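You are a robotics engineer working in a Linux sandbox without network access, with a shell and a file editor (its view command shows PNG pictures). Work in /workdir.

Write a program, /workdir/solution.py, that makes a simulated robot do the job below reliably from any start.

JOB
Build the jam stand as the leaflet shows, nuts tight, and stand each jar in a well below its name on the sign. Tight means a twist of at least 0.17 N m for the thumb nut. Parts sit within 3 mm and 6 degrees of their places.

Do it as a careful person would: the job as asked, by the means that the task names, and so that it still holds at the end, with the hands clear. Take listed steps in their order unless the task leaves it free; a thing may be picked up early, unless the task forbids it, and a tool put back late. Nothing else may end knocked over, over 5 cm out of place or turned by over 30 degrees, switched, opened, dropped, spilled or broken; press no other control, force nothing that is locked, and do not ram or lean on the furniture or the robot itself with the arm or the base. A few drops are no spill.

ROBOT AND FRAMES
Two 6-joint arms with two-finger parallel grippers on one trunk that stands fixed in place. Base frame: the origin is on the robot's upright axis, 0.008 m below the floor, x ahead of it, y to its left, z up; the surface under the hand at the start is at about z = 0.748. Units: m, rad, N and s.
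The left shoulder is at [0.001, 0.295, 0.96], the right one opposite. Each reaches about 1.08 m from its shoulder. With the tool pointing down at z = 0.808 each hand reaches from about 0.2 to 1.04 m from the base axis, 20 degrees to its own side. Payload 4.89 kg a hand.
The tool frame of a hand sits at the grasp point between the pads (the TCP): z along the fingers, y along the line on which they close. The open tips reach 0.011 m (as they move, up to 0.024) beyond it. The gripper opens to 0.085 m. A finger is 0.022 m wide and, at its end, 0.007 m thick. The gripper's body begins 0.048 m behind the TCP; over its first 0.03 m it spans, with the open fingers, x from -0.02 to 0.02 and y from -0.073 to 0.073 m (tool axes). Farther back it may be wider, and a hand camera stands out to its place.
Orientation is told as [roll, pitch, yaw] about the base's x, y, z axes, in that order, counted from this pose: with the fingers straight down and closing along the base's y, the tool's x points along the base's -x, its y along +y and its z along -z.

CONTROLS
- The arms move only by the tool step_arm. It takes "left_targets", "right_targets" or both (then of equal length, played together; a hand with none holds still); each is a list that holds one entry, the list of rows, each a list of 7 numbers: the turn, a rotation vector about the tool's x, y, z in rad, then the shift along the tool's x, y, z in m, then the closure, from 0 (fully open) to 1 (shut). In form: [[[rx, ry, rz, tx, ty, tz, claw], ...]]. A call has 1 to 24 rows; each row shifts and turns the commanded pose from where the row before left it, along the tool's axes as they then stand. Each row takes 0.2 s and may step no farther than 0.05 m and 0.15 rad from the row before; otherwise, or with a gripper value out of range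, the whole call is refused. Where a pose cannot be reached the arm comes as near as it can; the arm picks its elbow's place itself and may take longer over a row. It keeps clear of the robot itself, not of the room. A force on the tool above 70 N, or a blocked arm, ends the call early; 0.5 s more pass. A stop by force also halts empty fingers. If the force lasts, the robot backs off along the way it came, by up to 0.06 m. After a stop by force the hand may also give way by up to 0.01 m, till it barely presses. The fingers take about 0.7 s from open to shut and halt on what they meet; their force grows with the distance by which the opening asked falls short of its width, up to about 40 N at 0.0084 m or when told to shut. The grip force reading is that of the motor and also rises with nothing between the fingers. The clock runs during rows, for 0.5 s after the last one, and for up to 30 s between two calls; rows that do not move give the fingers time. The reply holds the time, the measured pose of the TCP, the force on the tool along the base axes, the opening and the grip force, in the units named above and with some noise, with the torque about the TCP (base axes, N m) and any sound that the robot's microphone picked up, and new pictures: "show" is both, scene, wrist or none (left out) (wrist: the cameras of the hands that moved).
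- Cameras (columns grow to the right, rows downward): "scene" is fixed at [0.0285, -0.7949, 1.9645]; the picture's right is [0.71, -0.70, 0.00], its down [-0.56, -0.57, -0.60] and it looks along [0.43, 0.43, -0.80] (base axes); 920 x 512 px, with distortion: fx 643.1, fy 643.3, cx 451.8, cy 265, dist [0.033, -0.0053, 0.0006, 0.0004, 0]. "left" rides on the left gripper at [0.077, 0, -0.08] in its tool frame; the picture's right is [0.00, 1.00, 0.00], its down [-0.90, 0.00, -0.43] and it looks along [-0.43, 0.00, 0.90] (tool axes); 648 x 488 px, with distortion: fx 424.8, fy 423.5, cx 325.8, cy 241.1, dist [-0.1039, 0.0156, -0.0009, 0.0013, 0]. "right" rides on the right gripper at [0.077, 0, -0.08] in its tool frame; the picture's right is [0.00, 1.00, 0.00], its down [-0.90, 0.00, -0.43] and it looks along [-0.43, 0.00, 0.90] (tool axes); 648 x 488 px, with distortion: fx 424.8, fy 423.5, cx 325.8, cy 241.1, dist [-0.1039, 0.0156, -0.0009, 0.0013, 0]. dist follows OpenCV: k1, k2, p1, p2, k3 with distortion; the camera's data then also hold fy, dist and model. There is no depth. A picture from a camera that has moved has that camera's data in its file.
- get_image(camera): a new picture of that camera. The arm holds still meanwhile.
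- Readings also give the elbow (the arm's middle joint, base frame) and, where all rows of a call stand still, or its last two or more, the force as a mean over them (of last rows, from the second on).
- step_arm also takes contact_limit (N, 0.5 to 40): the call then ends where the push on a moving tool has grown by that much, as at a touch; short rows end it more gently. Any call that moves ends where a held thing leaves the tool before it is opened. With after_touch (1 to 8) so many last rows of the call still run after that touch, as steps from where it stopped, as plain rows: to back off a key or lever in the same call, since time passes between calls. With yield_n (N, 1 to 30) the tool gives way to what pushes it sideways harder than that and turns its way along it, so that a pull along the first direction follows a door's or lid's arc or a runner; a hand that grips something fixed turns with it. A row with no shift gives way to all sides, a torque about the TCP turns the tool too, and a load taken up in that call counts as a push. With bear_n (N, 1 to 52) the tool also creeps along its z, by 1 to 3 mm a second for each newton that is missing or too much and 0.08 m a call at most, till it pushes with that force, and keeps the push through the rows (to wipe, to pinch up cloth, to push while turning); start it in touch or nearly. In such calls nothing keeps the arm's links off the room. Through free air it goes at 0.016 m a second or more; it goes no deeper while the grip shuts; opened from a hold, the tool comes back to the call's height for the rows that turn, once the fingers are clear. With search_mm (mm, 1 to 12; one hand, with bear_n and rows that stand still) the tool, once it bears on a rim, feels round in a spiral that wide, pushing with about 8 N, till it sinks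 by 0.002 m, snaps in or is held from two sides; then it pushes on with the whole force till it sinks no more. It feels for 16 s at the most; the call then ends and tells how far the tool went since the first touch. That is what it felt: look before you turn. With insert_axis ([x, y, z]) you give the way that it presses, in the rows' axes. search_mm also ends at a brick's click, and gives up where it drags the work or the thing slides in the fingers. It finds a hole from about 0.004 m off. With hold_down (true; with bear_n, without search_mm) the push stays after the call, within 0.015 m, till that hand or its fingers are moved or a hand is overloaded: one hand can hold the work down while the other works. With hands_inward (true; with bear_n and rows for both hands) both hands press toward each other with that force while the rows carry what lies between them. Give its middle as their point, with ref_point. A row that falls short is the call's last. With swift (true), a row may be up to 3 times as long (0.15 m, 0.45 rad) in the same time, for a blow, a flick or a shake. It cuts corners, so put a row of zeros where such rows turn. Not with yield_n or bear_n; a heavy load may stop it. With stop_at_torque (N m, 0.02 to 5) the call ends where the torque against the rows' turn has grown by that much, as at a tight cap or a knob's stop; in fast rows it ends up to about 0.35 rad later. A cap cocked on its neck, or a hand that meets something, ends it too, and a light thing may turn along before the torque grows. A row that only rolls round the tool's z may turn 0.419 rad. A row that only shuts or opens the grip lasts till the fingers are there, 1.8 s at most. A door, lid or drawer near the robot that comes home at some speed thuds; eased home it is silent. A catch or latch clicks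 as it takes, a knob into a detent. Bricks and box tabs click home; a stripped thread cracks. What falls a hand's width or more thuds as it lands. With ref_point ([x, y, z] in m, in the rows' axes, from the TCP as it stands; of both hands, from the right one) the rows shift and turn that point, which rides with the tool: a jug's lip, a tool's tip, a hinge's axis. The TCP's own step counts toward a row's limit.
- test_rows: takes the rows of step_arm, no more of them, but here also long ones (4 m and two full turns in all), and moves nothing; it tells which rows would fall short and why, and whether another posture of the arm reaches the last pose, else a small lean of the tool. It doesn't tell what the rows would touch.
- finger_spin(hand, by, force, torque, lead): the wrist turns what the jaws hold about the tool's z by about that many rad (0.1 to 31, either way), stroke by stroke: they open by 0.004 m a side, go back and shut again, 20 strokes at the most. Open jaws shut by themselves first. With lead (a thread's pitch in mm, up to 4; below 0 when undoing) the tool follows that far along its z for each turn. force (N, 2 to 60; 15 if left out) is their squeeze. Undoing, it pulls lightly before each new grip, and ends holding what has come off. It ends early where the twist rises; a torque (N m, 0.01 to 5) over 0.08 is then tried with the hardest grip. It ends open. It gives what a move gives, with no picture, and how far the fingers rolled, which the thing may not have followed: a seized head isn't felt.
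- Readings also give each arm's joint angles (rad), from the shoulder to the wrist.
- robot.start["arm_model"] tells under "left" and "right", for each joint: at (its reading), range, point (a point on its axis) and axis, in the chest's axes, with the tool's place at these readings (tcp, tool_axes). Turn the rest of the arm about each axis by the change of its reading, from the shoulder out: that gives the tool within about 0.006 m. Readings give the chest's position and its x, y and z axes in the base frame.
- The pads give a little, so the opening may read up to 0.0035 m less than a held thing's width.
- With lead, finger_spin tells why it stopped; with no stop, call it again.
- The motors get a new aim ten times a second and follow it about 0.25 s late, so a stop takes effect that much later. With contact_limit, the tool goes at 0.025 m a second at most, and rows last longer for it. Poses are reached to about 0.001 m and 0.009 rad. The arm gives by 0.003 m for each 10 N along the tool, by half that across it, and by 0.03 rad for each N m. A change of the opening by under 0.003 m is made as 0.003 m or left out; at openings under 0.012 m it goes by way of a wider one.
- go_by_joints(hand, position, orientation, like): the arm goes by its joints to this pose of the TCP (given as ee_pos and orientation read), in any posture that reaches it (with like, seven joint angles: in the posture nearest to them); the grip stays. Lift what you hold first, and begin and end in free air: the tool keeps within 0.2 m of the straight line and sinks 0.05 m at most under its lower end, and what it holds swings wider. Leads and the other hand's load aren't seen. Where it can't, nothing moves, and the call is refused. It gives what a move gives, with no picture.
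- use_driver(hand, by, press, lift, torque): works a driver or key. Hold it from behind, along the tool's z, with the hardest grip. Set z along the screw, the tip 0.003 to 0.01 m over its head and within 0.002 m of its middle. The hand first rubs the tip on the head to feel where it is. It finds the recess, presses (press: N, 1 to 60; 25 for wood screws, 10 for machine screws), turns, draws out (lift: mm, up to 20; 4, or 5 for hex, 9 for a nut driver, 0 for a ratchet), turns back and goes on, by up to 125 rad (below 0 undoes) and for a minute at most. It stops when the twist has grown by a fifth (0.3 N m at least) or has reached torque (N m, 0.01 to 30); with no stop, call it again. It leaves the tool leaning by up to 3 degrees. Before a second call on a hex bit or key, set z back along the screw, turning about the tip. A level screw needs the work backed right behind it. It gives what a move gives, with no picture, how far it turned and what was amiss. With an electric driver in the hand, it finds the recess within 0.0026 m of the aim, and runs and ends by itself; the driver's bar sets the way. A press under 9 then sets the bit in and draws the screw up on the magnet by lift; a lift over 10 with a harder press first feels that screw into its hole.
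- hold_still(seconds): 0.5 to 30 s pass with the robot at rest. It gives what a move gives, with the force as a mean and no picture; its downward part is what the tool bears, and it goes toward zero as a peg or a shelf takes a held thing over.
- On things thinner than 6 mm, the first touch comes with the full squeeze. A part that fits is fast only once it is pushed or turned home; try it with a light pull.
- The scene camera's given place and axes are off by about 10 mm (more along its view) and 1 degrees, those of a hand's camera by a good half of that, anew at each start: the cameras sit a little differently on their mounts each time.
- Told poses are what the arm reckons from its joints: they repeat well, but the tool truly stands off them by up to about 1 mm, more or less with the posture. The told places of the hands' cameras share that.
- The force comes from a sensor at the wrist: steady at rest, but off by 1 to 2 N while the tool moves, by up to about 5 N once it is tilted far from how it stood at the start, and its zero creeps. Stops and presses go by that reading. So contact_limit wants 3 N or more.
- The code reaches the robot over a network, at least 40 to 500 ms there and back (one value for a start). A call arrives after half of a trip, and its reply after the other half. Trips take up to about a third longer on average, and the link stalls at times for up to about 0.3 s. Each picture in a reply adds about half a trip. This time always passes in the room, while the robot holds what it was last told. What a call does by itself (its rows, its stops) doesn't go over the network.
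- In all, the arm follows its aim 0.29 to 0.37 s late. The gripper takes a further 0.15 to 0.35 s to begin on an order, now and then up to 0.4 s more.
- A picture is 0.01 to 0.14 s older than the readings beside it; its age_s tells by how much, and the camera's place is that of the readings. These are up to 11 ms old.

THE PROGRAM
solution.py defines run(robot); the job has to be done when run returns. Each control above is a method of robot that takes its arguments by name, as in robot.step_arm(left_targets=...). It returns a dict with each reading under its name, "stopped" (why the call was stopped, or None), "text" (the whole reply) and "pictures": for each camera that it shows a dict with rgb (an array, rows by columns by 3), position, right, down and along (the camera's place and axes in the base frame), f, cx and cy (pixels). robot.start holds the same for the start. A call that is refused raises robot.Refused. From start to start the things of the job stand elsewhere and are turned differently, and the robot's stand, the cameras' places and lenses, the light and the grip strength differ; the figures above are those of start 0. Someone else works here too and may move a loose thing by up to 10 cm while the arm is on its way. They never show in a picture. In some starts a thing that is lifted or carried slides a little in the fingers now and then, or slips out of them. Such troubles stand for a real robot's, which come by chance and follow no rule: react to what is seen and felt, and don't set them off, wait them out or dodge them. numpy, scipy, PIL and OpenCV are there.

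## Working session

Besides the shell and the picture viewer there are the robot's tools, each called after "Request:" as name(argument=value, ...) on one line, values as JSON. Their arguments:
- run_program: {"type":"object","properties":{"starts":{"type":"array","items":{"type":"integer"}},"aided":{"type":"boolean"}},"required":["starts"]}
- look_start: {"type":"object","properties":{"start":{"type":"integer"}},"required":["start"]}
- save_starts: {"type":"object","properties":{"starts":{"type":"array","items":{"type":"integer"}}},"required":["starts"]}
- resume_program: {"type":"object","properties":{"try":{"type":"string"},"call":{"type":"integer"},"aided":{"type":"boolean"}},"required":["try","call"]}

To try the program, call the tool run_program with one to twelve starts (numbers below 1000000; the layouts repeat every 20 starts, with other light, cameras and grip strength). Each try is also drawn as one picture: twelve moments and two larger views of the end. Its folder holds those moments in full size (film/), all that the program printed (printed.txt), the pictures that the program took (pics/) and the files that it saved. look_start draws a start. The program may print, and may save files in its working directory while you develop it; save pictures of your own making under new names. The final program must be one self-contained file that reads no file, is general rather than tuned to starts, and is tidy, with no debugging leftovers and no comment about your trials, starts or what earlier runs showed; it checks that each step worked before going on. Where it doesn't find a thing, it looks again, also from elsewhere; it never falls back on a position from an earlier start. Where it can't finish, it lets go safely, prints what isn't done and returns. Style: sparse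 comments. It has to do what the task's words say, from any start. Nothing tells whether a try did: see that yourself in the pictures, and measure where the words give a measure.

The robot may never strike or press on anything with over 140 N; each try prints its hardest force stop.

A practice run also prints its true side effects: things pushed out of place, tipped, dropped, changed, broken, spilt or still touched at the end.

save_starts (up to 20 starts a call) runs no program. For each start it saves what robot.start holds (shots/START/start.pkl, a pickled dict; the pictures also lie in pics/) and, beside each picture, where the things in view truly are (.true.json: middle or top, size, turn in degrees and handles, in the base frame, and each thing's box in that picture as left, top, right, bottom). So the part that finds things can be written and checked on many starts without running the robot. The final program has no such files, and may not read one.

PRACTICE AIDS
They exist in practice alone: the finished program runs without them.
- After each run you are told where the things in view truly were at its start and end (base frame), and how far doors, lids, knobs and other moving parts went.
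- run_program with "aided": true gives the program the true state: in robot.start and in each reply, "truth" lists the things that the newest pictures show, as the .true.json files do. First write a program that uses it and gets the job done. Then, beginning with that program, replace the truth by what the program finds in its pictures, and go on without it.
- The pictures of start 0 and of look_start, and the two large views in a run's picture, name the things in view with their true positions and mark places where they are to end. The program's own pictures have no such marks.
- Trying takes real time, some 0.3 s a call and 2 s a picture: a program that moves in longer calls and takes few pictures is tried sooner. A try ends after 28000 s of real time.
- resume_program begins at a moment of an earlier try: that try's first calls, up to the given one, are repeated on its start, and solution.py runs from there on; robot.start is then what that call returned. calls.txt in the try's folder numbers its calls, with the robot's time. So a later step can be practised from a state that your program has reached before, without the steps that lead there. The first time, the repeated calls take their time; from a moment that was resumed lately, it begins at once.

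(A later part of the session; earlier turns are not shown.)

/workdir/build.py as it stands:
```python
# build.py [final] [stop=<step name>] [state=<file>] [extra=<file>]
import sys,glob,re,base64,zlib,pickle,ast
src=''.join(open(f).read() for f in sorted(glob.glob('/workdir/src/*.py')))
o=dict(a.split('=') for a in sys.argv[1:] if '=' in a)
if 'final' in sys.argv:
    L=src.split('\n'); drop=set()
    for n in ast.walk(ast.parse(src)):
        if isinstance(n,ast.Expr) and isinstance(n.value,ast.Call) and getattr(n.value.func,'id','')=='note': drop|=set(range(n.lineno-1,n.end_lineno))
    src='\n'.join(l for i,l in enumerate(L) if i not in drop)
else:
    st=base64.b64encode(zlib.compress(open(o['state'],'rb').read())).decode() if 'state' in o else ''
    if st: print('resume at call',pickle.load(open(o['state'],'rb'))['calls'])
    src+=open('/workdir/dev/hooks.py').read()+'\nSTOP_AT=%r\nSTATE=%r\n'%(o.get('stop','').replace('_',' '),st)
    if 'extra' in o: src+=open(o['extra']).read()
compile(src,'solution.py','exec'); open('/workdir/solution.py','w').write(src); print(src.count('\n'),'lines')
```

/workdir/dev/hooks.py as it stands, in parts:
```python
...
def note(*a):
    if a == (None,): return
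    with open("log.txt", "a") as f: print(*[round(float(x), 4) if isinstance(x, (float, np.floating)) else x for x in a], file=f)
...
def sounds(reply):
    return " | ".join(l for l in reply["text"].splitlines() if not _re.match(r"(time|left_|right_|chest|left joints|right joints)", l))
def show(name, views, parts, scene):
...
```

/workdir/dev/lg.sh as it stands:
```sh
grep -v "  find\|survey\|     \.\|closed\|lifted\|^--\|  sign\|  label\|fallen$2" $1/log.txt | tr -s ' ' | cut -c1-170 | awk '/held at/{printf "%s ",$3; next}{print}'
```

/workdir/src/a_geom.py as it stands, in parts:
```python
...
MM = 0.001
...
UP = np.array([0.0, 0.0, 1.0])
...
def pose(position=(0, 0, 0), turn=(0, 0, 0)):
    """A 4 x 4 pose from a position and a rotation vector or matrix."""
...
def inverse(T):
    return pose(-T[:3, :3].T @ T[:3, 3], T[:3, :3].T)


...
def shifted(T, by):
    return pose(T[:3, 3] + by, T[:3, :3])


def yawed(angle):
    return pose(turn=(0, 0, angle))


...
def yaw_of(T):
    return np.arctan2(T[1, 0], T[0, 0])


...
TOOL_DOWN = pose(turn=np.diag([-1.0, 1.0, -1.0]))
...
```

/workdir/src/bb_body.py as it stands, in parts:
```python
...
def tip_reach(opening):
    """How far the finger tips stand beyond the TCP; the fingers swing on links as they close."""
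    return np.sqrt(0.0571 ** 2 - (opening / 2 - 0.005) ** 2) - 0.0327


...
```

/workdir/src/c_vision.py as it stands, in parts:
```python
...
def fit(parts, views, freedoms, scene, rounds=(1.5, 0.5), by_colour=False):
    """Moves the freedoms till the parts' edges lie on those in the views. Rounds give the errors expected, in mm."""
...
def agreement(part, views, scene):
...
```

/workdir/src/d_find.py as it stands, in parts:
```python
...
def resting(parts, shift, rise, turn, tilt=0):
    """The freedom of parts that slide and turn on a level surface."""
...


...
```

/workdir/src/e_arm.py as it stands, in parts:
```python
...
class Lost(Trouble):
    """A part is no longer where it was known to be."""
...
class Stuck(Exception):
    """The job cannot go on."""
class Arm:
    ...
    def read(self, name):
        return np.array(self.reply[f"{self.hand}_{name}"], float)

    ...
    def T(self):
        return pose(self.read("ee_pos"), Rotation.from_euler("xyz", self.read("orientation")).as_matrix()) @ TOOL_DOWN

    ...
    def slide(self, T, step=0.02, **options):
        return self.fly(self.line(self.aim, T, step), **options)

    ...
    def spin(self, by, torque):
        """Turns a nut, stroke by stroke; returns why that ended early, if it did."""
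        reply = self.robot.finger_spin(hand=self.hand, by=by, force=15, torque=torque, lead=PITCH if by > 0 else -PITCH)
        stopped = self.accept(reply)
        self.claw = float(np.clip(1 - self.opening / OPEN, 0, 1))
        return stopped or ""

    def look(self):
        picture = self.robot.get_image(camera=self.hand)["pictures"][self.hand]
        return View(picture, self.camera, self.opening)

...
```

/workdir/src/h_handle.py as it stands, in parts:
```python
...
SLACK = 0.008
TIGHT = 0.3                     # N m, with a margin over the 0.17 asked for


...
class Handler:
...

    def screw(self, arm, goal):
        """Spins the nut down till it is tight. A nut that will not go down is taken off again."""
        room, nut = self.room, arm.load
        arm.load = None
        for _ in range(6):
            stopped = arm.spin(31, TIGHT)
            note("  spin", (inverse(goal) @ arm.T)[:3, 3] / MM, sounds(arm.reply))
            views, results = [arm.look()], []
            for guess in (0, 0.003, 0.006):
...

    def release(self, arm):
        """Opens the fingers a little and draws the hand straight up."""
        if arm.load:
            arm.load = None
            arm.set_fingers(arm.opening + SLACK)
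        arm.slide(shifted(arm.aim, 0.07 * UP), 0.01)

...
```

```bash
cd /workdir && cat src/c_vision.py src/d_find.py
```

```text
# ---------------------------------------------------------------- pictures

COLOURS = dict(  # ranges of hue, saturation and value, with the table taken as white
    table=((-190, 190), (-1, 0.11), (0.55, 1.6)),
    walnut=((10, 30), (0.25, 0.82), (0.08, 0.76)),
    beech=((22, 38), (0.33, 0.76), (0.42, 1.50)),
    pine=((27, 78), (0.115, 0.46), (0.58, 1.50)),
    blue=((-135, -106), (0.28, 1.1), (0.08, 1.2)),
    brass=((33.5, 58), (0.5, 1.1), (0.20, 1.8)),
    strawberry=((-16, 8), (0.42, 1.1), (0.25, 1.6)),
    apricot=((18, 35), (0.60, 1.1), (0.70, 1.7)),
    gooseberry=((65, 105), (0.33, 1.1), (0.20, 1.4)),
    blackberry=((-104, -65), (0.26, 1.1), (0.08, 1.2)))


class Camera:
    """What is known of a hand camera: its told mount, how it truly sits on it, and its reading of the table."""

    def __init__(self, mount):
        self.mount, self.correction, self.white = mount, np.eye(4), np.full(3, 170.0)

    def balance(self, views):
        pixels = [view.smooth[::6, ::6][view.free[::6, ::6] > 0] for view in views]
        table = np.vstack([p[p[:, 2] >= np.percentile(p[:, 2], 75)] for p in pixels])
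        unclipped = table[table.max(1) <= max(248, np.percentile(table.max(1), 10))]
        self.white = np.median(unclipped / unclipped[:, 2:], 0) * np.percentile(table[:, 2], 68)


def told_pose(picture):
    axes = np.array([picture["right"], picture["down"], picture["along"]]).T
    return pose(picture["position"], Rotation.from_matrix(axes).as_matrix())


class View:
    """A hand camera's picture with the pose it was taken from."""

    def __init__(self, picture, camera, opening):
        self.camera, self.opening, self.tints = camera, opening, {}
        self.rgb = np.asarray(picture["rgb"])
        self.size = np.array(self.rgb.shape[1::-1])
        self.focal = np.array([picture["f"], picture.get("fy", picture["f"])])
        self.centre = np.array([picture["cx"], picture["cy"]])
        self.dist = np.asarray(picture.get("dist", np.zeros(5)), float)
        self.told = told_pose(picture)
        self.T = self.told @ camera.correction
        self.smooth = cv2.GaussianBlur(self.rgb.astype(np.float32), (0, 0), 0.6)
        self.free = self.mask_fingers()

    @property
    def eye(self):
        return self.T[:3, 3]

    def pixels(self, local):
        depth = np.maximum(local[..., 2], 1e-4)
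        x, y = np.clip(local[..., 0] / depth, -1.5, 1.5), np.clip(local[..., 1] / depth, -1.5, 1.5)
        k1, k2, p1, p2, k3 = self.dist
        r2 = x * x + y * y
        gain = 1 + r2 * (k1 + r2 * (k2 + r2 * k3))
        bent = np.stack([x * gain + 2 * p1 * x * y + p2 * (r2 + 2 * x * x),
                         y * gain + 2 * p2 * x * y + p1 * (r2 + 2 * y * y)], -1)
        return bent * self.focal + self.centre

    def project(self, points):
        return self.pixels(apply(inverse(self.T), points))

    def hsv(self):
        hsv = cv2.cvtColor(self.smooth / self.camera.white.astype(np.float32), cv2.COLOR_RGB2HSV)
        hsv[..., 0] = (hsv[..., 0] + 180) % 360 - 180
        return hsv

    def tint(self, colour):
        """How well each pixel matches a colour, from 0 to 255."""
        if colour not in self.tints:
            low, high = np.array(COLOURS[colour], np.float32).T
            hsv = self.hsv()
            inside = np.minimum(hsv - low, high - hsv) / np.float32([4, 0.08, 0.14])
            self.tints[colour] = (255 * np.clip(0.5 + inside.min(2), 0, 1)).astype(np.uint8)
        return self.tints[colour]

    def mask_fingers(self):
        """1 where the picture shows the room, 0 on the hand's own fingers and on the border."""
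        free = np.zeros(self.rgb.shape[:2], np.uint8)
        free[3:-3, 3:-3] = 1
        from_tool = inverse(self.camera.mount @ self.camera.correction)
        half, tip = self.opening / 2, tip_reach(self.opening) - 0.0015
        pieces = (((0, 0), (0.0075, 0), (0, 0.038), (0.0075, 0.038)),
                  ((0.007, 0.005), (0.015, 0.005), (0.004, 0.038), (0.018, 0.038)),
                  ((0, 0.038), (0.019, 0.036), (0.04, 0.044), (0.04, 0.07), (-0.4 * half, 0.07)))
        for side, piece in itertools.product((-1, 1), pieces):
            corners = [(x, side * (half + out), tip - back) for out, back in piece for x in (-0.0115, 0.0115)]
            outline = cv2.convexHull(self.pixels(apply(from_tool, corners)).round().astype(np.int32))
            cv2.fillConvexPoly(free, outline, 0)
        near = cv2.erode(free, np.ones((61, 61), np.uint8), borderValue=1) == 0
        near[:self.size[1] // 2] = False
        grey = (self.smooth.max(2) < 60) & (np.ptp(self.smooth, axis=2) < 12)
        free[near & (cv2.morphologyEx(grey.astype(np.uint8), cv2.MORPH_OPEN, np.ones((7, 7))) > 0)] = 0
        return cv2.erode(free, np.ones((7, 7), np.uint8))

    def mask_spheres(self, centres, radii):
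        local = apply(inverse(self.T), centres)
        for at, point, radius in zip(self.pixels(local), local, radii):
            if point[2] > 0.7 * norm(point[:2]):
                cv2.circle(self.free, at.round().astype(int), int(self.focal[0] * (radius + 0.003) / point[2]), 0, -1)


def sample(image, pixels, method=cv2.INTER_LINEAR):
    """The image's values at an array of pixel places; zero outside it."""
    flat = pixels.astype(np.float32).reshape(len(pixels), -1, 2)
    return cv2.remap(image, flat, None, method).reshape(pixels.shape[:-1] + image.shape[2:])


class Edges:
    """The points of a part's edges that one view shows, and the picture's contrast across each.
    By colour, only the outline counts, and only the step from the part's own colour to another."""

    STEP = 0.5

    def __init__(self, part, view, scene, reach, by_colour):
        self.part, self.view = part, view
        shape = part.shape
        eye = apply(inverse(part.T), view.eye)
        rims = shape.rims
        toward = eye - rims[:, :3]
        scale = view.focal[0] / (toward ** 2).sum(1)
        wide1 = (toward * rims[:, 6:9]).sum(1) * rims[:, 12] * scale
        wide2 = (toward * rims[:, 9:12]).sum(1) * rims[:, 13] * scale
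        outline = ((wide1 > 0) != (wide2 > 0)) & (rims[:, 14] == 0)
        keep = outline & (rims[:, 13] < 1) if by_colour else outline | (np.minimum(wide1, wide2) > 4)
        points, along, outline = rims[keep, :3], rims[keep, 3:6], outline[keep]
        outward = rims[keep, 6:9] + rims[keep, 9:12]
        self.index = np.flatnonzero(keep)
        for side in (-1, 1):
            out = side * unit(np.cross(UP, eye - shape.flanks[:, :3]))
            points = np.vstack([points, shape.flanks[:, :3] + shape.flanks[:, 3:] * out])
            along, outward = np.vstack([along, 0 * out + UP]), np.vstack([outward, out])
            outline = np.r_[outline, np.ones(len(out), bool)]
            self.index = np.r_[self.index, -1 - np.arange(len(out))]
        world = apply(part.T, points)
        at = view.project(world)
        keep = ((at > 4) & (at < view.size - 5)).all(1)
        if keep.any():
            keep &= sample(view.free, at, cv2.INTER_NEAREST) > 0
            keep &= ~shape.hides(eye, points, -0.0008 if shape.round else -0.0002)
            keep &= ~hidden(world + 0.004 * unit(view.eye - world), part, view, scene)
        self.count = int(keep.sum())
        if not self.count:
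            return
        self.index = self.index[keep]
        self.points, self.outline, self.at, world = points[keep], outline[keep], at[keep], world[keep]
        turn = part.T[:3, :3].T * 1e-4
        tangent = unit(view.project(world + along[keep] @ turn) - self.at)
        self.normal = tangent[:, ::-1] * (1, -1)
        lean = view.project(world + outward[keep] @ turn) - self.at
        self.normal *= np.where((lean * self.normal).sum(1) < 0, -1, 1)[:, None]
        self.slope = np.stack([((view.project(world + 1e-4 * axis) - self.at) * self.normal).sum(1) / 1e-4
                               for axis in np.eye(3)], 1)
        half = int(np.ceil(min(60, 3 + reach * np.median(norm(self.slope))) / self.STEP)) + 2
        offsets = np.arange(-half, half + 1) * self.STEP
        line = self.at[:, None] + offsets[:, None] * self.normal[:, None]
        image = view.tint(shape.colour) if by_colour else view.smooth
        profile = np.mean([sample(image, line + t * tangent[:, None]) for t in (-1.5, 0, 1.5)], 0)
        if by_colour:
            rise = np.maximum(-ndimage.gaussian_filter1d(profile, 4, axis=1, order=1)[:, 2:-2] / 12, 0.001)
        else:
            rise = norm(profile[:, 4:] - profile[:, :-4]) / np.sqrt(profile.mean((1, 2)) + 20)[:, None]
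        free = sample(view.free, line, cv2.INTER_NEAREST)
        self.contrast = rise * free[:, 4:] * free[:, :-4]
        self.offsets, self.line = offsets[2:-2], line[:, 2:-2]

    def shift(self):
        """How far each point has moved across its edge, in pixels, since the contrast was read."""
        return ((self.view.project(apply(self.part.T, self.points)) - self.at) * self.normal).sum(1)

    def match(self, spread):
        """For each point the way to the picture's edge, in pixels, and how clear that edge is (0 to 1)."""
        c, shift = self.contrast, self.shift()
        peak = (c[:, 1:-1] >= c[:, :-2]) & (c[:, 1:-1] > c[:, 2:]) & (c[:, :-2] > 0) & (c[:, 2:] > 0)
        clear = c[:, 1:-1] ** 2 / (c[:, 1:-1] ** 2 + 1.0) * peak
        near = np.exp(-0.5 * ((self.offsets[1:-1] - shift[:, None]) / spread) ** 2)
        i, k = np.arange(self.count), (clear * near).argmax(1)
        before, top, after = c[i, k], c[i, k + 1], c[i, k + 2]
        fine = 0.5 * (after - before) / np.maximum(2 * top - before - after, 1e-6)
        return self.offsets[k + 1] + np.clip(fine, -0.5, 0.5) * self.STEP - shift, clear[i, k]


def hidden(points, part, view, scene):
    """Which of a part's points the other parts hide from a view."""
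    result = np.zeros(len(points), bool)
    for other in scene:
        if other is not part and may_hide(other, part, view.eye):
            back = inverse(other.T)
            result |= other.shape.hides(apply(back, view.eye), apply(back, points), 0.0007)
    return result


def may_hide(other, part, eye):
    a, b = other.middle - eye, part.middle - eye
    if norm(a) - other.shape.radius > norm(b) + part.shape.radius:
        return False
    cones = sum(np.arcsin(min(1, p.shape.radius / norm(d))) for p, d in ((other, a), (part, b)))
    return np.arccos(np.clip(unit(a) @ unit(b), -1, 1)) < cones


class Freedom:
    """Parts or views that a fit may move as one, with the expected size of the move (mm, degrees).
    Without a frame, each member moves in its own."""

    def __init__(self, members, shift, turn, frame=None):
        self.members, self.frame = list(members), frame
        self.sigma = np.r_[np.broadcast_to(shift, 3) * MM, np.broadcast_to(turn, 3) * DEG]
        self.spent = np.zeros(6)

    def effect(self, edges):
        """Pixels by which the edge points move for one sigma of each of the six moves."""
        sign = (edges.part in self.members) - (edges.view in self.members)
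        if not sign:
            return None
        F = self.frame if self.frame is not None else edges.part.T if sign > 0 else edges.view.T
        lever = apply(edges.part.T, edges.points) - F[:3, 3]
        return sign * np.c_[edges.slope @ F[:3, :3], np.cross(lever, edges.slope) @ F[:3, :3]] * self.sigma

    def move(self, sigmas):
        self.spent += sigmas
        D = pose(*(sigmas * self.sigma).reshape(2, 3))
        for member in self.members:
            member.T = member.T @ D if self.frame is None else self.frame @ D @ inverse(self.frame) @ member.T


def read_edges(parts, views, scene, reach, by_colour=False):
    found = (Edges(part, view, scene, reach, by_colour) for part in parts for view in views)
    return [edges for edges in found if edges.count >= 4]


def fit(parts, views, freedoms, scene, rounds=(1.5, 0.5), by_colour=False):
    """Moves the freedoms till the parts' edges lie on those in the views. Rounds give the errors expected, in mm."""
    size = 6 * len(freedoms)
    for error in rounds:
        groups = read_edges(parts, views, scene, 2.5 * error * MM, by_colour)
        for share in (1, 0.6, 0.3):
            H, g = np.eye(size), -np.concatenate([f.spent for f in freedoms])
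            for edges in groups:
                spread = 1.0 + share * error * MM * np.median(norm(edges.slope))
                miss, clear = edges.match(spread)
                weight = clear / (1 + (miss / (0.5 * spread)) ** 2) ** 2 / spread
                effects = [(i, f.effect(edges)) for i, f in enumerate(freedoms)]
                effects = [(i, J) for i, J in effects if J is not None]
                if effects:
                    J = np.hstack([J for _, J in effects])
                    index = np.concatenate([np.arange(6 * i, 6 * i + 6) for i, _ in effects])
                    H[np.ix_(index, index)] += J.T @ (J * weight[:, None])
                    g[index] += J.T @ (weight * miss)
            for freedom, step in zip(freedoms, np.linalg.solve(H, g).reshape(-1, 6)):
                freedom.move(step)


def search(parts, views, freedom, scene, reach):
    """A wide search for the move of one freedom that lays most edge points on edges; reach in mm."""
    groups = read_edges(parts, views, scene, reach * MM)
    if not groups:
        return
    rng = np.random.default_rng(0)
    effects = [freedom.effect(edges) / Edges.STEP for edges in groups]
    J = np.vstack(effects) * Edges.STEP
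    moves = np.vstack([np.zeros(6), rng.normal(size=(1500, 6))])
    for blur in (3.0, 2.0, 1.5, 1.0, 0.7):
        score = -0.002 * len(J) * (moves ** 2).sum(1)
        for edges, effect in zip(groups, effects):
            table = ndimage.gaussian_filter1d(likelihood(edges), blur / Edges.STEP, axis=1, mode="constant")
            table = np.pad(table * np.hypot(1, blur / 1.5), ((0, 0), (1, 1)))
            index = np.clip((moves @ effect.T + table.shape[1] / 2).astype(int), 0, table.shape[1] - 1)
            score += table[np.arange(edges.count), index].sum(1)
        best = moves[np.argsort(-score)[:30]]
        scatter = np.linalg.cholesky(np.linalg.inv(J.T @ J / len(J) / (0.8 * blur) ** 2 + 3 * np.eye(6)))
        moves = np.vstack([best, np.repeat(best, 25, 0) + rng.normal(size=(750, 6)) @ scatter.T])
    freedom.move(best[0])


def likelihood(edges):
    return edges.contrast ** 2 / (edges.contrast ** 2 + 2.0)


def agreement(part, views, scene):
    """The share of the part's outline that lies on edges in the views."""
    hits, count = 0.0, 0
    for edges in read_edges([part], views, scene, 0):
        miss, clear = edges.match(1.5)
        hits += ((np.abs(miss) < 1.5) & (clear > 0.25) & edges.outline).sum()
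        count += edges.outline.sum()
    return hits / max(count, 16)


# ---------------------------------------------------------------- finding parts

CELL = 0.003
WORKSPACE = np.array([(0.25, -0.9), (1.3, -0.9), (1.3, 0.95), (0.25, 0.95)])
UPRIGHT = np.eye(4)
LEVELS = dict(plinth=(10,), cheek=(45, 92, 128), rail=(23,), sign=(50, 78), shelf=(8,), nut=(10,))


def grid(area, z, cell=CELL):
    x, y = (np.arange(low, high, cell) for low, high in area.T)
    return np.stack(np.broadcast_arrays(x[:, None], y, z), -1)


def depth_in(region, points):
    """How far points lie inside a convex outline that runs anticlockwise."""
    inward = unit(np.roll(region, -1, 0) - region)[:, ::-1] * (-1, 1)
    return (points[..., :2] @ inward.T - (region * inward).sum(1)).min(-1)


def occupancy(views, images, points):
    """For each point the mean of the images, over the views that show it, and the number of those."""
    total, count = np.zeros((2,) + points.shape[:-1], np.float32)
    for view, image in zip(views, images):
        at = view.project(points)
        seen = sample(view.free, at, cv2.INTER_NEAREST)
        total += seen * sample(image, at)
        count += seen
    return (total / 255 + 0.03) / (count + 0.1), count


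def guesses(kind, views, region, floor, rest):
    """The likeliest poses of a part that rests on a floor, from level cuts through its colour in the views."""
    shape, area = SHAPES[kind], np.array([region.min(0), region.max(0)])
    area = area + shape.radius * np.array([[-1], [1]])
    images = [view.tint(shape.colour) for view in views]
    levels = MM * np.array(LEVELS.get(kind, (43,))) if rest is UPRIGHT else apply(rest, [shape.middle])[:, 2]
    cuts = [occupancy(views, images, grid(area, floor + z))[0] ** 2 for z in levels]
    half = CELL * np.ceil((shape.radius + 0.02) / CELL)
    patch = np.array([(-half, -half), (half + 1e-6, half + 1e-6)])
    steps = 1 if shape.round and rest is UPRIGHT else 2 * int(np.pi * shape.radius / 0.006)
    yaws = np.linspace(-np.pi / 2, 1.5 * np.pi, steps, endpoint=False)
    if rest is UPRIGHT and kind != "cheek":
        yaws = yaws[:(steps + 1) // 2]
    best, best_yaw = np.zeros((2,) + cuts[0].shape, np.float32)
    for yaw in yaws:
        score = 0
        for z, cut in zip(levels, cuts):
            distance = Part(kind, yawed(yaw) @ rest).distance(grid(patch, z))
            inside, ring = distance < 0, (distance > 0.006) & (distance < 0.016)
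            score += cv2.filter2D(cut, -1, inside / inside.sum() - 0.7 * ring / ring.sum()) / len(cuts)
        best_yaw[score > best] = yaw
        best = np.maximum(best, score)
    places = grid(area, floor)
    best[depth_in(region, places) < 0] = 0
    while best.max() > 0.08:
        index = np.unravel_index(best.argmax(), best.shape)
        T = pose(places[index]) @ yawed(best_yaw[index])
        yield Part(kind, T @ rest)
        best[(np.abs(apply(inverse(T), places)) < 0.008 + 0.2 * shape.high).all(-1)] = 0


def resting(parts, shift, rise, turn, tilt=0):
    """The freedom of parts that slide and turn on a level surface."""
    return Freedom(parts, (shift, shift, rise), (tilt, tilt, turn), pose(parts[0].middle))


def colour_share(part, views, scene):
    """The share of the part's inside that shows its colour in the views."""
    points, values = apply(part.T, part.shape.core), [np.zeros(1)]
    for view in views:
        at = view.project(points)
        seen = (sample(view.free, at, cv2.INTER_NEAREST) > 0) & ~hidden(points, part, view, scene)
        values.append(sample(view.tint(part.shape.colour), at)[seen] / 255)
    return np.concatenate(values).mean()


def evidence(part, views, scene):
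    """How well the views bear out that the part is where it is thought to be, from 0 to 1."""
    return agreement(part, views, scene) * min(1, colour_share(part, views, scene) / 0.7)


def coverage(part, views):
    points = apply(part.T, part.shape.core)
    return np.max([sample(view.free, view.project(points), cv2.INTER_NEAREST) for view in views], 0).mean()


def settle(part, views, scene, rise=2, tilt=0):
    """Lays a resting part, known to within a few mm, on its edges in the views, and returns the evidence for it."""
    start, results = part.T, []
    for by_colour in (False, True):
        part.T = start
        if by_colour:
            fit([part], views, [resting([part], 8, rise, 4, tilt)], scene, (8, 4, 2), by_colour)
        search([part], views, resting([part], 3, min(rise, 3), 1.5, tilt / 3), scene, 10)
        fit([part], views, [resting([part], 3, rise, 2, tilt)], scene)
        results.append((evidence(part, views, scene), part.T))
        if results[-1][0] > 0.8:
            break
    score, part.T = max(results, key=lambda result: result[0])
    return score


def overlaps(a, b):
    return max((p.distance(apply(q.T, q.shape.core)) < 0).mean() for p, q in ((a, b), (b, a))) > 0.1


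def find(kind, number, views, scene, region, floor, rest=UPRIGHT, tries=30):
    """Up to so many parts of a kind that are not yet in the scene."""
    scene, found, fair = [other for other in scene if "rack" not in other.kind], [], []

    def vacant(part):
        return len(found) < number and not any(overlaps(part, other) for other in scene + found)

    for part in itertools.islice(guesses(kind, views, region, floor, rest), tries):
        if vacant(part):
            score = settle(part, views, scene + found) * min(1, coverage(part, views) / 0.7)
            note('  find', kind, part.middle, round(score, 2))
            if score > 0.5 and vacant(part):
                (found if score > 0.7 else fair).append(part)
    for part in sorted(fair, key=lambda part: -evidence(part, views, scene + found)):
        if vacant(part):
            found.append(part)
    return found


def rests(kind):
    """The ways in which a part can lie on a level surface."""
    shape, turns = SHAPES[kind], dict(cheek=(90, -90), sign=(90,)).get(kind, (90, 180))
    poses = [pose(turn=(angle * DEG, 0, 0)) @ pose(-shape.middle) for angle in turns]
    return [UPRIGHT] + [shifted(T, -apply(T, shape.rims[:, :3])[:, 2].min() * UP) for T in poses]


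def find_fallen(kind, views, scene, region, floors):
    """A part that is not yet in the scene and may lie any way up, or askew on another; a list of one or none."""
    results = []
    for floor in floors:
        for rest in rests(kind):
            fresh = (part for part in itertools.islice(guesses(kind, views, region, floor, rest), 12)
                     if not any(overlaps(part, other) for other in scene if "rack" not in other.kind))
            for part in itertools.islice(fresh, 3):
                score = settle(part, views, scene)
                if score < 0.75:
                    score = settle(part, views, scene, rise=8, tilt=6) - 0.05
                note('  fallen', kind, part.middle, part.T[:3, 2], round(score, 2))
                if not any(overlaps(part, other) for other in scene if "rack" not in other.kind):
                    results.append((score * min(1, coverage(part, views) / 0.7) + 0.05 * (rest is UPRIGHT), part))
        if any(score > 0.75 for score, _ in results):
            break
    return [part for score, part in sorted(results, key=lambda result: -result[0])[:1] if score > 0.5]


def table_outline(views, floor):
    places = grid(WORKSPACE[::2], floor, 0.01)
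    bare = occupancy(views, [view.tint("table") for view in views], places)[0] > 0.7
    labels = ndimage.label(ndimage.binary_opening(bare, iterations=2))[0]
    sizes = np.bincount(labels.ravel())
    large = (labels > 0) & (sizes[labels] > 0.1 * sizes[1:].max())
    return cv2.convexHull(places[large][:, :2].astype(np.float32))[:, 0].astype(float)


def calibrate(parts, views, rounds, error=3, by_colour=False, wobble=0):
    """Fits the parts' places together with the way the cameras sit on their mounts."""
    cameras = {view.camera: view for view in views}
    mounts = [Freedom([view for view in views if view.camera is camera], (5, 5, 10), 0.7) for camera in cameras]
    places = [resting([part], error, error, error / 2) for part in parts]
    wobbles = [Freedom([view], 0.4, 0.05) for view in views if wobble]
    fit(parts, views, mounts + places + wobbles, parts, rounds, by_colour)
    for camera, view in cameras.items():
        camera.correction = inverse(view.told) @ view.T


def clutter_points(views, scene, region, floor):
    """Points in whatever else stands on the table: columns that no view shows as plain and empty."""
    images = []
    for view in views:
        hsv = view.hsv()
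        busy = cv2.morphologyEx(hsv[..., 2], cv2.MORPH_GRADIENT, np.ones((5, 5))) > 0.17
        marked = ((busy | (hsv[..., 1] > 0.28)) & (view.free > 0)).astype(np.uint8)
        images.append(255 * cv2.morphologyEx(marked, cv2.MORPH_CLOSE, np.ones((45, 45))))
    area = np.array([region.min(0), region.max(0) + (0.1, 0)])
    places = np.array([grid(area, floor + z, 0.015) for z in np.arange(0, 0.27, 0.02)])
    share, count = occupancy(views, images, places)
    filled = (share > 0.88) & (count > 0)
    filled[0] &= np.min([part.distance(places[1]) for part in scene], 0) > 0.035
    filled[0] = ndimage.binary_opening(filled[0] & (depth_in(region, places[0]) > -0.2), np.ones((4, 4)))
    return np.vstack([places[np.logical_and.accumulate(filled)], np.zeros(3)])


def face_colours(part, views, scene, points, outward):
    """The median colour of each of some points on a face, over the views that look onto it; NaN if none does."""
    points, outward = apply(part.T, np.asarray(points) * MM), part.T[:3, :3] @ outward
    colours = [np.full(points.shape, np.nan)]
    for view in views:
        at = view.project(points)
        seen = (unit(view.eye - points) @ outward > 0.3) & (sample(view.free, at, cv2.INTER_NEAREST) > 0)
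        seen &= ~hidden(points, part, view, scene)
        colours.append(np.where(seen[:, None], sample(view.smooth, at) / view.camera.white, np.nan))
    return np.ma.median(np.ma.masked_invalid(colours), 0).filled(np.nan)


def shows_label(plinth, views, scene):
    """Whether the plinth's front carries the pale label; None if that side was not seen."""
    across = np.linspace(-140, 140, 57)
    points = [(-100, y, z) for z in (6, 10, 14) for y in across]
    blue = face_colours(plinth, views, scene, points, (-1, 0, 0))[:, 2].reshape(3, -1)
    middle, ends = (b[~np.isnan(b)] for b in (blue[:, abs(across) < 55], blue[:, abs(across) > 80]))
    if min(len(middle), len(ends)) < 10:
        return None
    note('  label', np.percentile(middle, 75) / np.percentile(ends, 75))
    return np.percentile(middle, 75) > 1.22 * np.percentile(ends, 75)


def read_sign(sign, views, scene):
    """The jams in the order of the wells, from the colours of their name plates; None if they don't show."""
    points = [(x + dx, 4, z) for x in WELLS for dx in np.linspace(-22, 22, 9) for z in np.linspace(50, 76, 8)]
    rgb = np.nan_to_num(face_colours(sign, views, scene, points, (0, 1, 0))).astype(np.float32)
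    hue, saturation, _ = cv2.split(cv2.cvtColor(rgb.reshape(4, -1, 3), cv2.COLOR_RGB2HSV))
    votes = {jam: ((abs(wrap((hue - np.mean(COLOURS[jam][0])) * DEG)) < 17 * DEG) & (saturation > 0.25)).mean(1)
             for jam in JAMS}
    order = max(itertools.permutations(JAMS), key=lambda jams: sum(votes[jam][i] for i, jam in enumerate(jams)))
    note('  sign', order, np.array([votes[j] for j in order]).round(2).tolist())
    return order if sum(votes[jam][i] > 0.12 for i, jam in enumerate(order)) >= 3 else None
```

```bash
cd /workdir && ls runs | tail -20; grep finger_spin runs/014*/trace.txt | cut -c1-600 | head -8; ls runs/014*/ | head -60; cat runs/016*/printed.txt | cut -c1-400 | head -30
```

```text
008_start14
008_start17
008_start19
008_start22
008_start24
008_start26
008_start9
009_start0
009_start13
009_start3
010_start1
011_start1
012_start0
012_start13
012_start7
012_start8
013_start13
014_start13
015_start13
016_start13
242 finger_spin left 593.8 {'hand': 'left', 'by': 31, 'force': 15, 'torque': 0.3, 'lead': 1.0} [0.6498, 0.1081, 0.8495] [-0.014, -0.014, -2.894] [0.6, 0.1, -0.6] [-0.05, 0.08, -0.02] 0.0372 fingers rolled: 18.326 | strokes: 7
245 finger_spin left 660.6 {'hand': 'left', 'by': 31, 'force': 15, 'torque': 0.3, 'lead': 1.0} [0.6491, 0.1083, 0.8494] [0.007, 0.012, -2.892] [0.6, -0.2, -0.3] [0.04, 0.09, -0.03] 0.0372 fingers rolled: 15.708 | strokes: 6
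248 finger_spin left 699.3 {'hand': 'left', 'by': 31, 'force': 15, 'torque': 0.3, 'lead': 1.0} [0.6492, 0.1082, 0.8479] [-0.002, 0.009, -0.52] [0.6, 0.1, -0.7] [-0.02, 0.1, -0.02] 0.0364 fingers rolled: 3.491 | strokes: 4 | stopped: the twist at the wrist rose to the torque asked for
294 finger_spin left 862.0 {'hand': 'left', 'by': 31, 'force': 15, 'torque': 0.3, 'lead': 1.0} [0.6434, -0.1523, 0.8489] [-0.018, -0.012, 3.13] [0.2, 0.2, -0.3] [-0.01, 0.03, -0.03] 0.0376 fingers rolled: 18.326 | strokes: 7
297 finger_spin left 930.4 {'hand': 'left', 'by': 31, 'force': 15, 'torque': 0.3, 'lead': 1.0} [0.6422, -0.1519, 0.8492] [-0.002, 0.0, 2.964] [0.2, -0.2, -0.5] [0.04, 0.05, -0.02] 0.0372 fingers rolled: 15.882 | strokes: 6
300 finger_spin left 969.0 {'hand': 'left', 'by': 31, 'force': 15, 'torque': 0.3, 'lead': 1.0} [0.643, -0.1523, 0.8479] [0.0, 0.0, -0.052] [0.0, 0.0, -0.6] [0.01, 0.02, -0.01] 0.0364 fingers rolled: 3.927 | strokes: 4 | stopped: the twist at the wrist rose to the torque asked for
391 finger_spin left 1227.0 {'hand': 'left', 'by': 31, 'force': 15, 'torque': 0.3, 'lead': 1.0} [0.725, 0.1057, 0.9] [-0.014, 0.003, -2.908] [-0.1, 0.4, -0.4] [-0.04, 0.0, 0.0] 0.0372 fingers rolled: 18.326 | strokes: 7
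394 finger_spin left 1294.0 {'hand': 'left', 'by': 31, 'force': 15, 'torque': 0.3, 'lead': 1.0} [0.7245, 0.1058, 0.8994] [-0.011, 0.007, -2.904] [-0.5, 0.5, -0.7] [-0.06, -0.06, 0.0] 0.0372 fingers rolled: 15.708 | strokes: 6
calls.txt
film
film.png
log.txt
pics
printed.txt
solution.py
state_lower_apricot_jar.pkl
state_lower_blackberry_jar.pkl
state_lower_gooseberry_jar.pkl
state_lower_left_nut.pkl
state_lower_right_nut.pkl
state_lower_strawberry_jar.pkl
state_sign.pkl
state_upper_apricot_jar.pkl
state_upper_blackberry_jar.pkl
state_upper_gooseberry_jar.pkl
state_upper_left_nut.pkl
state_upper_right_nut.pkl
state_upper_shelf.pkl
state_upper_strawberry_jar.pkl
trace.txt
v0227_nut.jpg
v0243_spin.jpg
v0246_spin.jpg
v0249_spin.jpg
v0263_placed.jpg
v0278_nut.jpg
v0295_spin.jpg
v0298_spin.jpg
v0301_spin.jpg
v0315_placed.jpg
v0330_shelf.jpg
v0362_placed.jpg
v0376_nut.jpg
v0392_spin.jpg
v0395_spin.jpg
v0398_spin.jpg
v0412_placed.jpg
v0427_nut.jpg
v0444_spin.jpg
v0447_spin.jpg
v0450_spin.jpg
v0464_placed.jpg
v0478_sign.jpg
v0519_placed.jpg
v0535_strawberry.jpg
v0552_placed.jpg
v0566_apricot.jpg
v0583_placed.jpg
v0598_gooseberry.jpg
v0615_placed.jpg
v0630_blackberry.jpg
v0646_placed.jpg
v0661_strawberry.jpg
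v0678_placed.jpg
v0693_apricot.jpg
v0709_placed.jpg
v0724_gooseberry.jpg
v0740_placed.jpg
```

```bash
cd /workdir && grep finger_spin runs/015*/trace.txt runs/016*/trace.txt | sed 's/.*{.hand.: .left., //' | cut -c1-250; sed -n '/^STATE=/,$p' runs/016*/solution.py | tail -n +2 | head -50; cat runs/016*/log.txt | tail -20 | cut -c1-200
```

```text
'by': 31, 'force': 15, 'torque': 0.3, 'lead': 1.0} [0.6499, 0.1081, 0.8504] [-0.014, -0.005, -2.897] [0.1, 0.6, -0.3] [-0.09, 0.02, -0.02] 0.0372 fingers rolled: 18.326 | strokes: 7
'by': 31, 'force': 15, 'torque': 0.3, 'lead': 1.0} [0.6486, 0.1074, 0.8493] [-0.005, 0.005, -2.892] [0.3, -0.2, -0.4] [0.04, 0.07, -0.02] 0.0372 fingers rolled: 15.708 | strokes: 6
'by': 31, 'force': 15, 'torque': 0.3, 'lead': 1.0} [0.649, 0.1078, 0.8493] [0.007, 0.0, -0.581] [0.9, 0.4, -0.6] [-0.04, 0.14, -0.01] 0.0364 fingers rolled: 3.491 | strokes: 4 | stopped: the twist at the wrist rose to the torque asked for
'by': 31, 'force': 15, 'torque': 0.06, 'lead': 1.0} [0.6485, 0.1078, 0.8503] [-0.014, -0.009, -2.906] [0.1, -0.2, -0.4] [0.03, 0.04, -0.02] 0.0372 fingers rolled: 15.184 | strokes: 6
'by': 31, 'force': 15, 'torque': 0.06, 'lead': 1.0} [0.6491, 0.1073, 0.8482] [0.002, -0.005, -2.896] [0.6, 0.3, -0.6] [-0.04, 0.09, -0.02] 0.0372 fingers rolled: 15.708 | strokes: 6
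'by': 31, 'force': 15, 'torque': 0.06, 'lead': 1.0} [0.6488, 0.1074, 0.8471] [0.009, -0.002, -0.151] [0.1, 0.3, -1.2] [-0.04, 0.03, -0.02] 0.0364 fingers rolled: 6.632 | strokes: 5 | stopped: the twist at the wrist rose to the torque asked for
'by': 2, 'force': 15, 'torque': 0.1, 'lead': 1.0} [0.6488, 0.1074, 0.8472] [0.0, 0.0, -0.179] [0.3, -0.1, -0.9] [0.03, 0.06, -0.03] 0.0372 fingers rolled: 0.0 | strokes: 2 | stopped: the twist at the wrist rose to the torque asked for
'by': 2, 'force': 15, 'torque': 0.15, 'lead': 1.0} [0.6488, 0.1074, 0.8473] [0.0, 0.0, -0.227] [0.6, 0.2, -0.7] [-0.01, 0.1, -0.02] 0.0372 fingers rolled: 0.0 | strokes: 2 | stopped: the twist at the wrist rose to the torque asked for
'by': 2, 'force': 15, 'torque': 0.2, 'lead': 1.0} [0.6489, 0.1073, 0.8474] [0.002, 0.0, -0.293] [0.3, 0.2, -0.2] [-0.03, 0.06, -0.01] 0.0364 fingers rolled: 0.0 | strokes: 2 | stopped: the twist at the wrist rose to the torque asked for
'by': 2, 'force': 15, 'torque': 0.25, 'lead': 1.0} [0.6492, 0.1073, 0.8475] [0.002, 0.0, -0.433] [0.4, 0.1, -0.3] [-0.02, 0.06, -0.04] 0.0364 fingers rolled: 0.0 | strokes: 2 | stopped: the twist at the wrist rose to the torque asked for
'by': 2, 'force': 15, 'torque': 0.3, 'lead': 1.0} [0.6493, 0.1074, 0.8476] [0.002, 0.0, -0.513] [-0.1, 0.3, 0.2] [-0.04, -0.01, -0.02] 0.0364 fingers rolled: 0.0 | strokes: 2 | stopped: the twist at the wrist rose to the torque asked for
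'by': 2, 'force': 15, 'torque': 0.35, 'lead': 1.0} [0.6501, 0.1068, 0.8479] [-0.004, -0.007, -1.145] [0.5, 0.1, -0.4] [0.01, 0.1, -0.02] 0.0376 fingers rolled: 0.332 | strokes: 2 | stopped: the twist at the wrist rose to the torque asked for
'by': 2, 'force': 15, 'torque': 0.4, 'lead': 1.0} [0.6493, 0.1074, 0.8471] [-0.002, 0.002, -1.681] [0.2, -0.3, -0.4] [0.04, 0.04, -0.02] 0.0364 fingers rolled: 0.454 | strokes: 2 | stopped: the twist at the wrist rose to the torque asked for
'by': 2, 'force': 15, 'torque': 0.5, 'lead': 1.0} [0.6489, 0.1082, 0.847] [0.0, 0.0, -2.613] [0.4, 0.1, -0.5] [-0.01, 0.07, -0.02] 0.0372 fingers rolled: 2.007 | strokes: 2
'by': 2, 'force': 15, 'torque': 0.7, 'lead': 1.0} [0.649, 0.1078, 0.847] [-0.004, 0.0, -2.51] [0.5, 0.1, -0.6] [-0.02, 0.08, -0.02] 0.0368 fingers rolled: 2.007 | strokes: 2
'by': 2, 'force': 15, 'torque': 1.2, 'lead': 1.0} [0.6493, 0.1084, 0.8471] [-0.002, -0.006, -2.398] [0.3, -0.2, -0.8] [0.02, 0.07, -0.03] 0.0376 fingers rolled: 2.007 | strokes: 2

def _scr(self,arm,goal):
    nut=arm.load; arm.load=None
    def tr(full=False):
        t=arm.robot.get_image(camera=arm.hand).get("truth",[])
        t=[x for x in t if 'nut' in x['name'] and norm(np.array(x['centre'])-goal[:3,3])<0.03]
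        return t if full else [(x['yaw'],x['centre'][2]) for x in t]
    def centre(d=0): arm.slide(pose(goal[:3, 3] + (0.0055+d + tip_reach(nut.shape.width)) * UP) @ yawed(yaw_of(arm.T @ TOOL_DOWN)) @ TOOL_DOWN)
    for i in range(4):
        s=arm.spin(31,0.06); note("  spin 0.06",sounds(arm.reply),tr(i==0)); centre(0.002*(i==0))
        if s: break
    for q in (0.1,0.15,0.2,0.25,0.3):
        s=arm.spin(2,q); note("  spin",q,sounds(arm.reply),tr()); centre()
    for q in (0.2,0.3,0.4,0.6):
        arm.slide(arm.aim@yawed(-0.3)); z=arm.nudge(0*UP); arm.set_fingers(0); T0=arm.T
        arm.play([arm.aim@yawed(0.02*k) for k in range(1,23)],stop_at_torque=q); r=sounds(arm.reply); w=(arm.wrench-z)[5]; a=turn_of(inverse(T0)@arm.T)[2]
        arm.set_fingers(0.034); note("  proof",q,a,w,r[:100],tr())
    for q in (0.35,0.4,0.5,0.7,1.2):
        s=arm.spin(2,q); note("  spin",q,sounds(arm.reply),tr()); centre()
    raise _Stop()
Handler.screw=_scr
  gauge 3 slid [ 0.8  -0.19 -0.15] [-0.   -0.82  0.02] ev [0.91] 0.85
    held at 8.1
    held at 6.3
  spin 0.06 fingers rolled: 15.184 | strokes: 6 []
  spin 0.06 fingers rolled: 15.708 | strokes: 6 []
  spin 0.06 fingers rolled: 6.632 | strokes: 5 | stopped: the twist at the wrist rose to the torque asked for []
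  spin 0.1 fingers rolled: 0.0 | strokes: 2 | stopped: the twist at the wrist rose to the torque asked for []
  spin 0.15 fingers rolled: 0.0 | strokes: 2 | stopped: the twist at the wrist rose to the torque asked for []
  spin 0.2 fingers rolled: 0.0 | strokes: 2 | stopped: the twist at the wrist rose to the torque asked for []
  spin 0.25 fingers rolled: 0.0 | strokes: 2 | stopped: the twist at the wrist rose to the torque asked for []
  spin 0.3 fingers rolled: 0.0 | strokes: 2 | stopped: the twist at the wrist rose to the torque asked for []
  proof 0.2 0.292 -0.16 stopped in row 16 (left hand): the torque grew by the amount asked; the commanded pose is now the me []
  proof 0.3 0.324 -0.08 stopped in row 17 (left hand): the torque grew by the amount asked; the commanded pose is now the me []
  proof 0.4 0.341 -0.07 stopped in row 19 (left hand): the torque grew by the amount asked; the commanded pose is now the me []
  proof 0.6 0.434 0.34  []
  spin 0.35 fingers rolled: 0.332 | strokes: 2 | stopped: the twist at the wrist rose to the torque asked for []
  spin 0.4 fingers rolled: 0.454 | strokes: 2 | stopped: the twist at the wrist rose to the torque asked for []
  spin 0.5 fingers rolled: 2.007 | strokes: 2 []
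  spin 0.7 fingers rolled: 2.007 | strokes: 2 []
  spin 1.2 fingers rolled: 2.007 | strokes: 2 []
```

```bash
cd /workdir && python - <<'E'
p='src/h_handle.py'; s=open(p).read()
a=s.index('    def screw(self'); b=s.index('    def release(self')
s=s[:a]+'''    def nut_height(self, arm, nut, goal):
        """How far the nut on its stud stands above its seat."""
        room, views, results = self.room, [arm.look()], []
        for guess in (0, 0.003, 0.006):
            nut.T = shifted(goal, guess * UP)
            fit([nut], views, [resting([nut], 0.7, 1.5, 0)], room.scene, (1.5, 0.7, 0.3))
            results.append((agreement(nut, views, room.scene), nut.T))
        score, nut.T = max(results, key=lambda result: result[0])
        note("  nut at", (inverse(goal) @ nut.T)[:3, 3] / MM, "ev %.2f" % score)
        if score < 0.4:
            note(show("spin", views, [nut], room.scene))
            raise Lost(nut, "came off its stud")
        return nut.T[2, 3] - goal[2, 3]

    def screw(self, arm, goal):
        """Spins the nut down till it has twice taken the full twist. A nut that jams is taken off again."""
        nut, arm.load = arm.load, None
        rolled = firm = 0
        for _ in range(9):
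            slipping = rolled > 1.3 * THREAD
            stopped = arm.spin(3 if firm or slipping else 31, 0.8 * TIGHT if slipping else TIGHT)
            rolled += arm.reply["fingers rolled"]
            note("  spin", (inverse(goal) @ arm.T)[:3, 3] / MM, sounds(arm.reply))
            down = self.nut_height(arm, nut, goal) < (0.004 if rolled > 0.85 * THREAD else 0.0025)
            firm += down and "torque asked" in stopped
            if firm == 2:
                return True
            arm.slide(pose(nut.T[:3, 3] + (0.0055 + tip_reach(nut.shape.width)) * UP)
                      @ yawed(yaw_of(arm.T @ TOOL_DOWN)) @ TOOL_DOWN)
            if "twist" in stopped and not down:
                break
        if firm:
            return True
        for _ in range(4):
            arm.spin(-31, 2 * TIGHT)
            note("  unspin", sounds(arm.reply), arm.opening)
            if arm.opening < nut.shape.width + 0.002:
                arm.load, arm.claw = nut, 1.0
                return False
        raise Stuck("a nut is stuck on its stud")

'''+s[b:]
s=s.replace('''TIGHT = 0.3                     # N m, with a margin over the 0.17 asked for
''','''TIGHT = 0.28                    # N m, with a margin over the 0.17 asked for
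THREAD = 12 * np.pi             # the turn that takes a nut from the stud's tip to its seat
''')
open(p,'w').write(s)
E
python build.py state=runs/012_start13/state_lower_left_nut.pkl stop=lower_right_nut
```

```text
resume at call 213
1762 lines
```

Request:
resume_program(try="012_start13", call=213)

```text
start 13: the program ran to its end; ended at 718 s after 42 calls; force stops 0; side effects: none; picture: runs/017_start13/film.png
truly, at the start (base frame, m): stand plinth middle [0.701, -0.023, 0.756], turned -91.0 degrees; stepped cheek middle [0.706, -0.299, 0.818], turned -77.0 degrees; stepped cheek middle [0.694, -0.246, 0.818], turned -77.0 degrees; cross rail middle [0.489, -0.09, 0.764], turned -86.0 degrees; jam sign middle [0.529, -0.087, 0.793], turned -86.0 degrees; jar shelf middle [0.599, 0.203, 0.753], turned 6.0 degrees; jar shelf middle [0.608, 0.295, 0.753], turned 0.0 degrees; gooseberry jar middle [0.448, -0.277, 0.77], turned -96.0 degrees; apricot jar middle [0.439, -0.191, 0.77], turned 173.0 degrees; strawberry jar middle [0.508, -0.368, 0.77], turned 87.0 degrees; blackberry jar middle [0.612, -0.41, 0.77], turned -8.0 degrees; blackberry jar middle [0.589, -0.523, 0.77], turned -169.0 degrees; strawberry jar middle [0.719, -0.512, 0.77], turned 84.0 degrees; apricot jar middle [0.686, -0.373, 0.77], turned -1.0 degrees; gooseberry jar middle [0.852, -0.384, 0.77], turned -30.0 degrees; thumb nut middle [0.634, 0.436, 0.754], turned 96.0 degrees
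truly, at the end (base frame, m): stand plinth middle [0.701, -0.023, 0.756], turned -91.0 degrees; stepped cheek middle [0.697, -0.153, 0.821], turned -91.0 degrees; stepped cheek middle [0.704, 0.107, 0.821], turned -92.0 degrees; cross rail middle [0.625, -0.021, 0.79], turned -91.0 degrees; jam sign middle [0.529, -0.087, 0.793], turned -86.0 degrees; jar shelf middle [0.599, 0.203, 0.753], turned 6.0 degrees; jar shelf middle [0.645, -0.022, 0.811], turned -92.0 degrees; apricot jar middle [0.439, -0.191, 0.77], turned 173.0 degrees; strawberry jar middle [0.508, -0.368, 0.77], turned 87.0 degrees; blackberry jar middle [0.612, -0.41, 0.77], turned -8.0 degrees; blackberry jar middle [0.589, -0.523, 0.77], turned -169.0 degrees; strawberry jar middle [0.719, -0.512, 0.77], turned 84.0 degrees; apricot jar middle [0.686, -0.373, 0.77], turned -1.0 degrees; gooseberry jar middle [0.852, -0.384, 0.77], turned -30.0 degrees; thumb nut middle [0.634, 0.436, 0.754], turned 96.0 degrees; thumb nut middle [0.431, 0.467, 0.754], turned -116.0 degrees
```

```bash
cd /workdir && sh dev/lg.sh runs/017_start13; cat runs/017_start13/printed.txt; python build.py
```

```text
== nut left cost 10.5 tilt 0 [ 0. 0. 26.93] t 459.9
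pick nut left evidence 1.00 [-0.01 -0.23 0.04]
 stand [ 0.12 -0.19] [0.8 0.94 0.56 1. 0.91]
 gauge 3 slid [ 0.81 -0.19 -0.21] [-0.01 -1.07 0.01] ev [0.94] 0.87
8.0 6.2  spin [ 0.28 1.52 32.52] fingers rolled: 18.326 | strokes: 7
 nut at [0.56 0.98 4.38] ev 0.97
 spin [-0.26 0.52 31.72] fingers rolled: 15.708 | strokes: 6
 nut at [0.61 0.78 2.09] ev 1.00
 spin [-0.43 1.1 31.42] fingers rolled: 3.491 | strokes: 4 | stopped: the twist at the wrist rose to the torque asked for
 nut at [-0.38 1.32 1.39] ev 0.97
 spin [-0.18 0.96 30.72] fingers rolled: 0.0 | strokes: 2 | stopped: the twist at the wrist rose to the torque asked for
 nut at [-0.36 1.46 1.2 ] ev 0.91
 placed [0.37 0.68 0.03] ev 1.00 0.99
1762 lines
```

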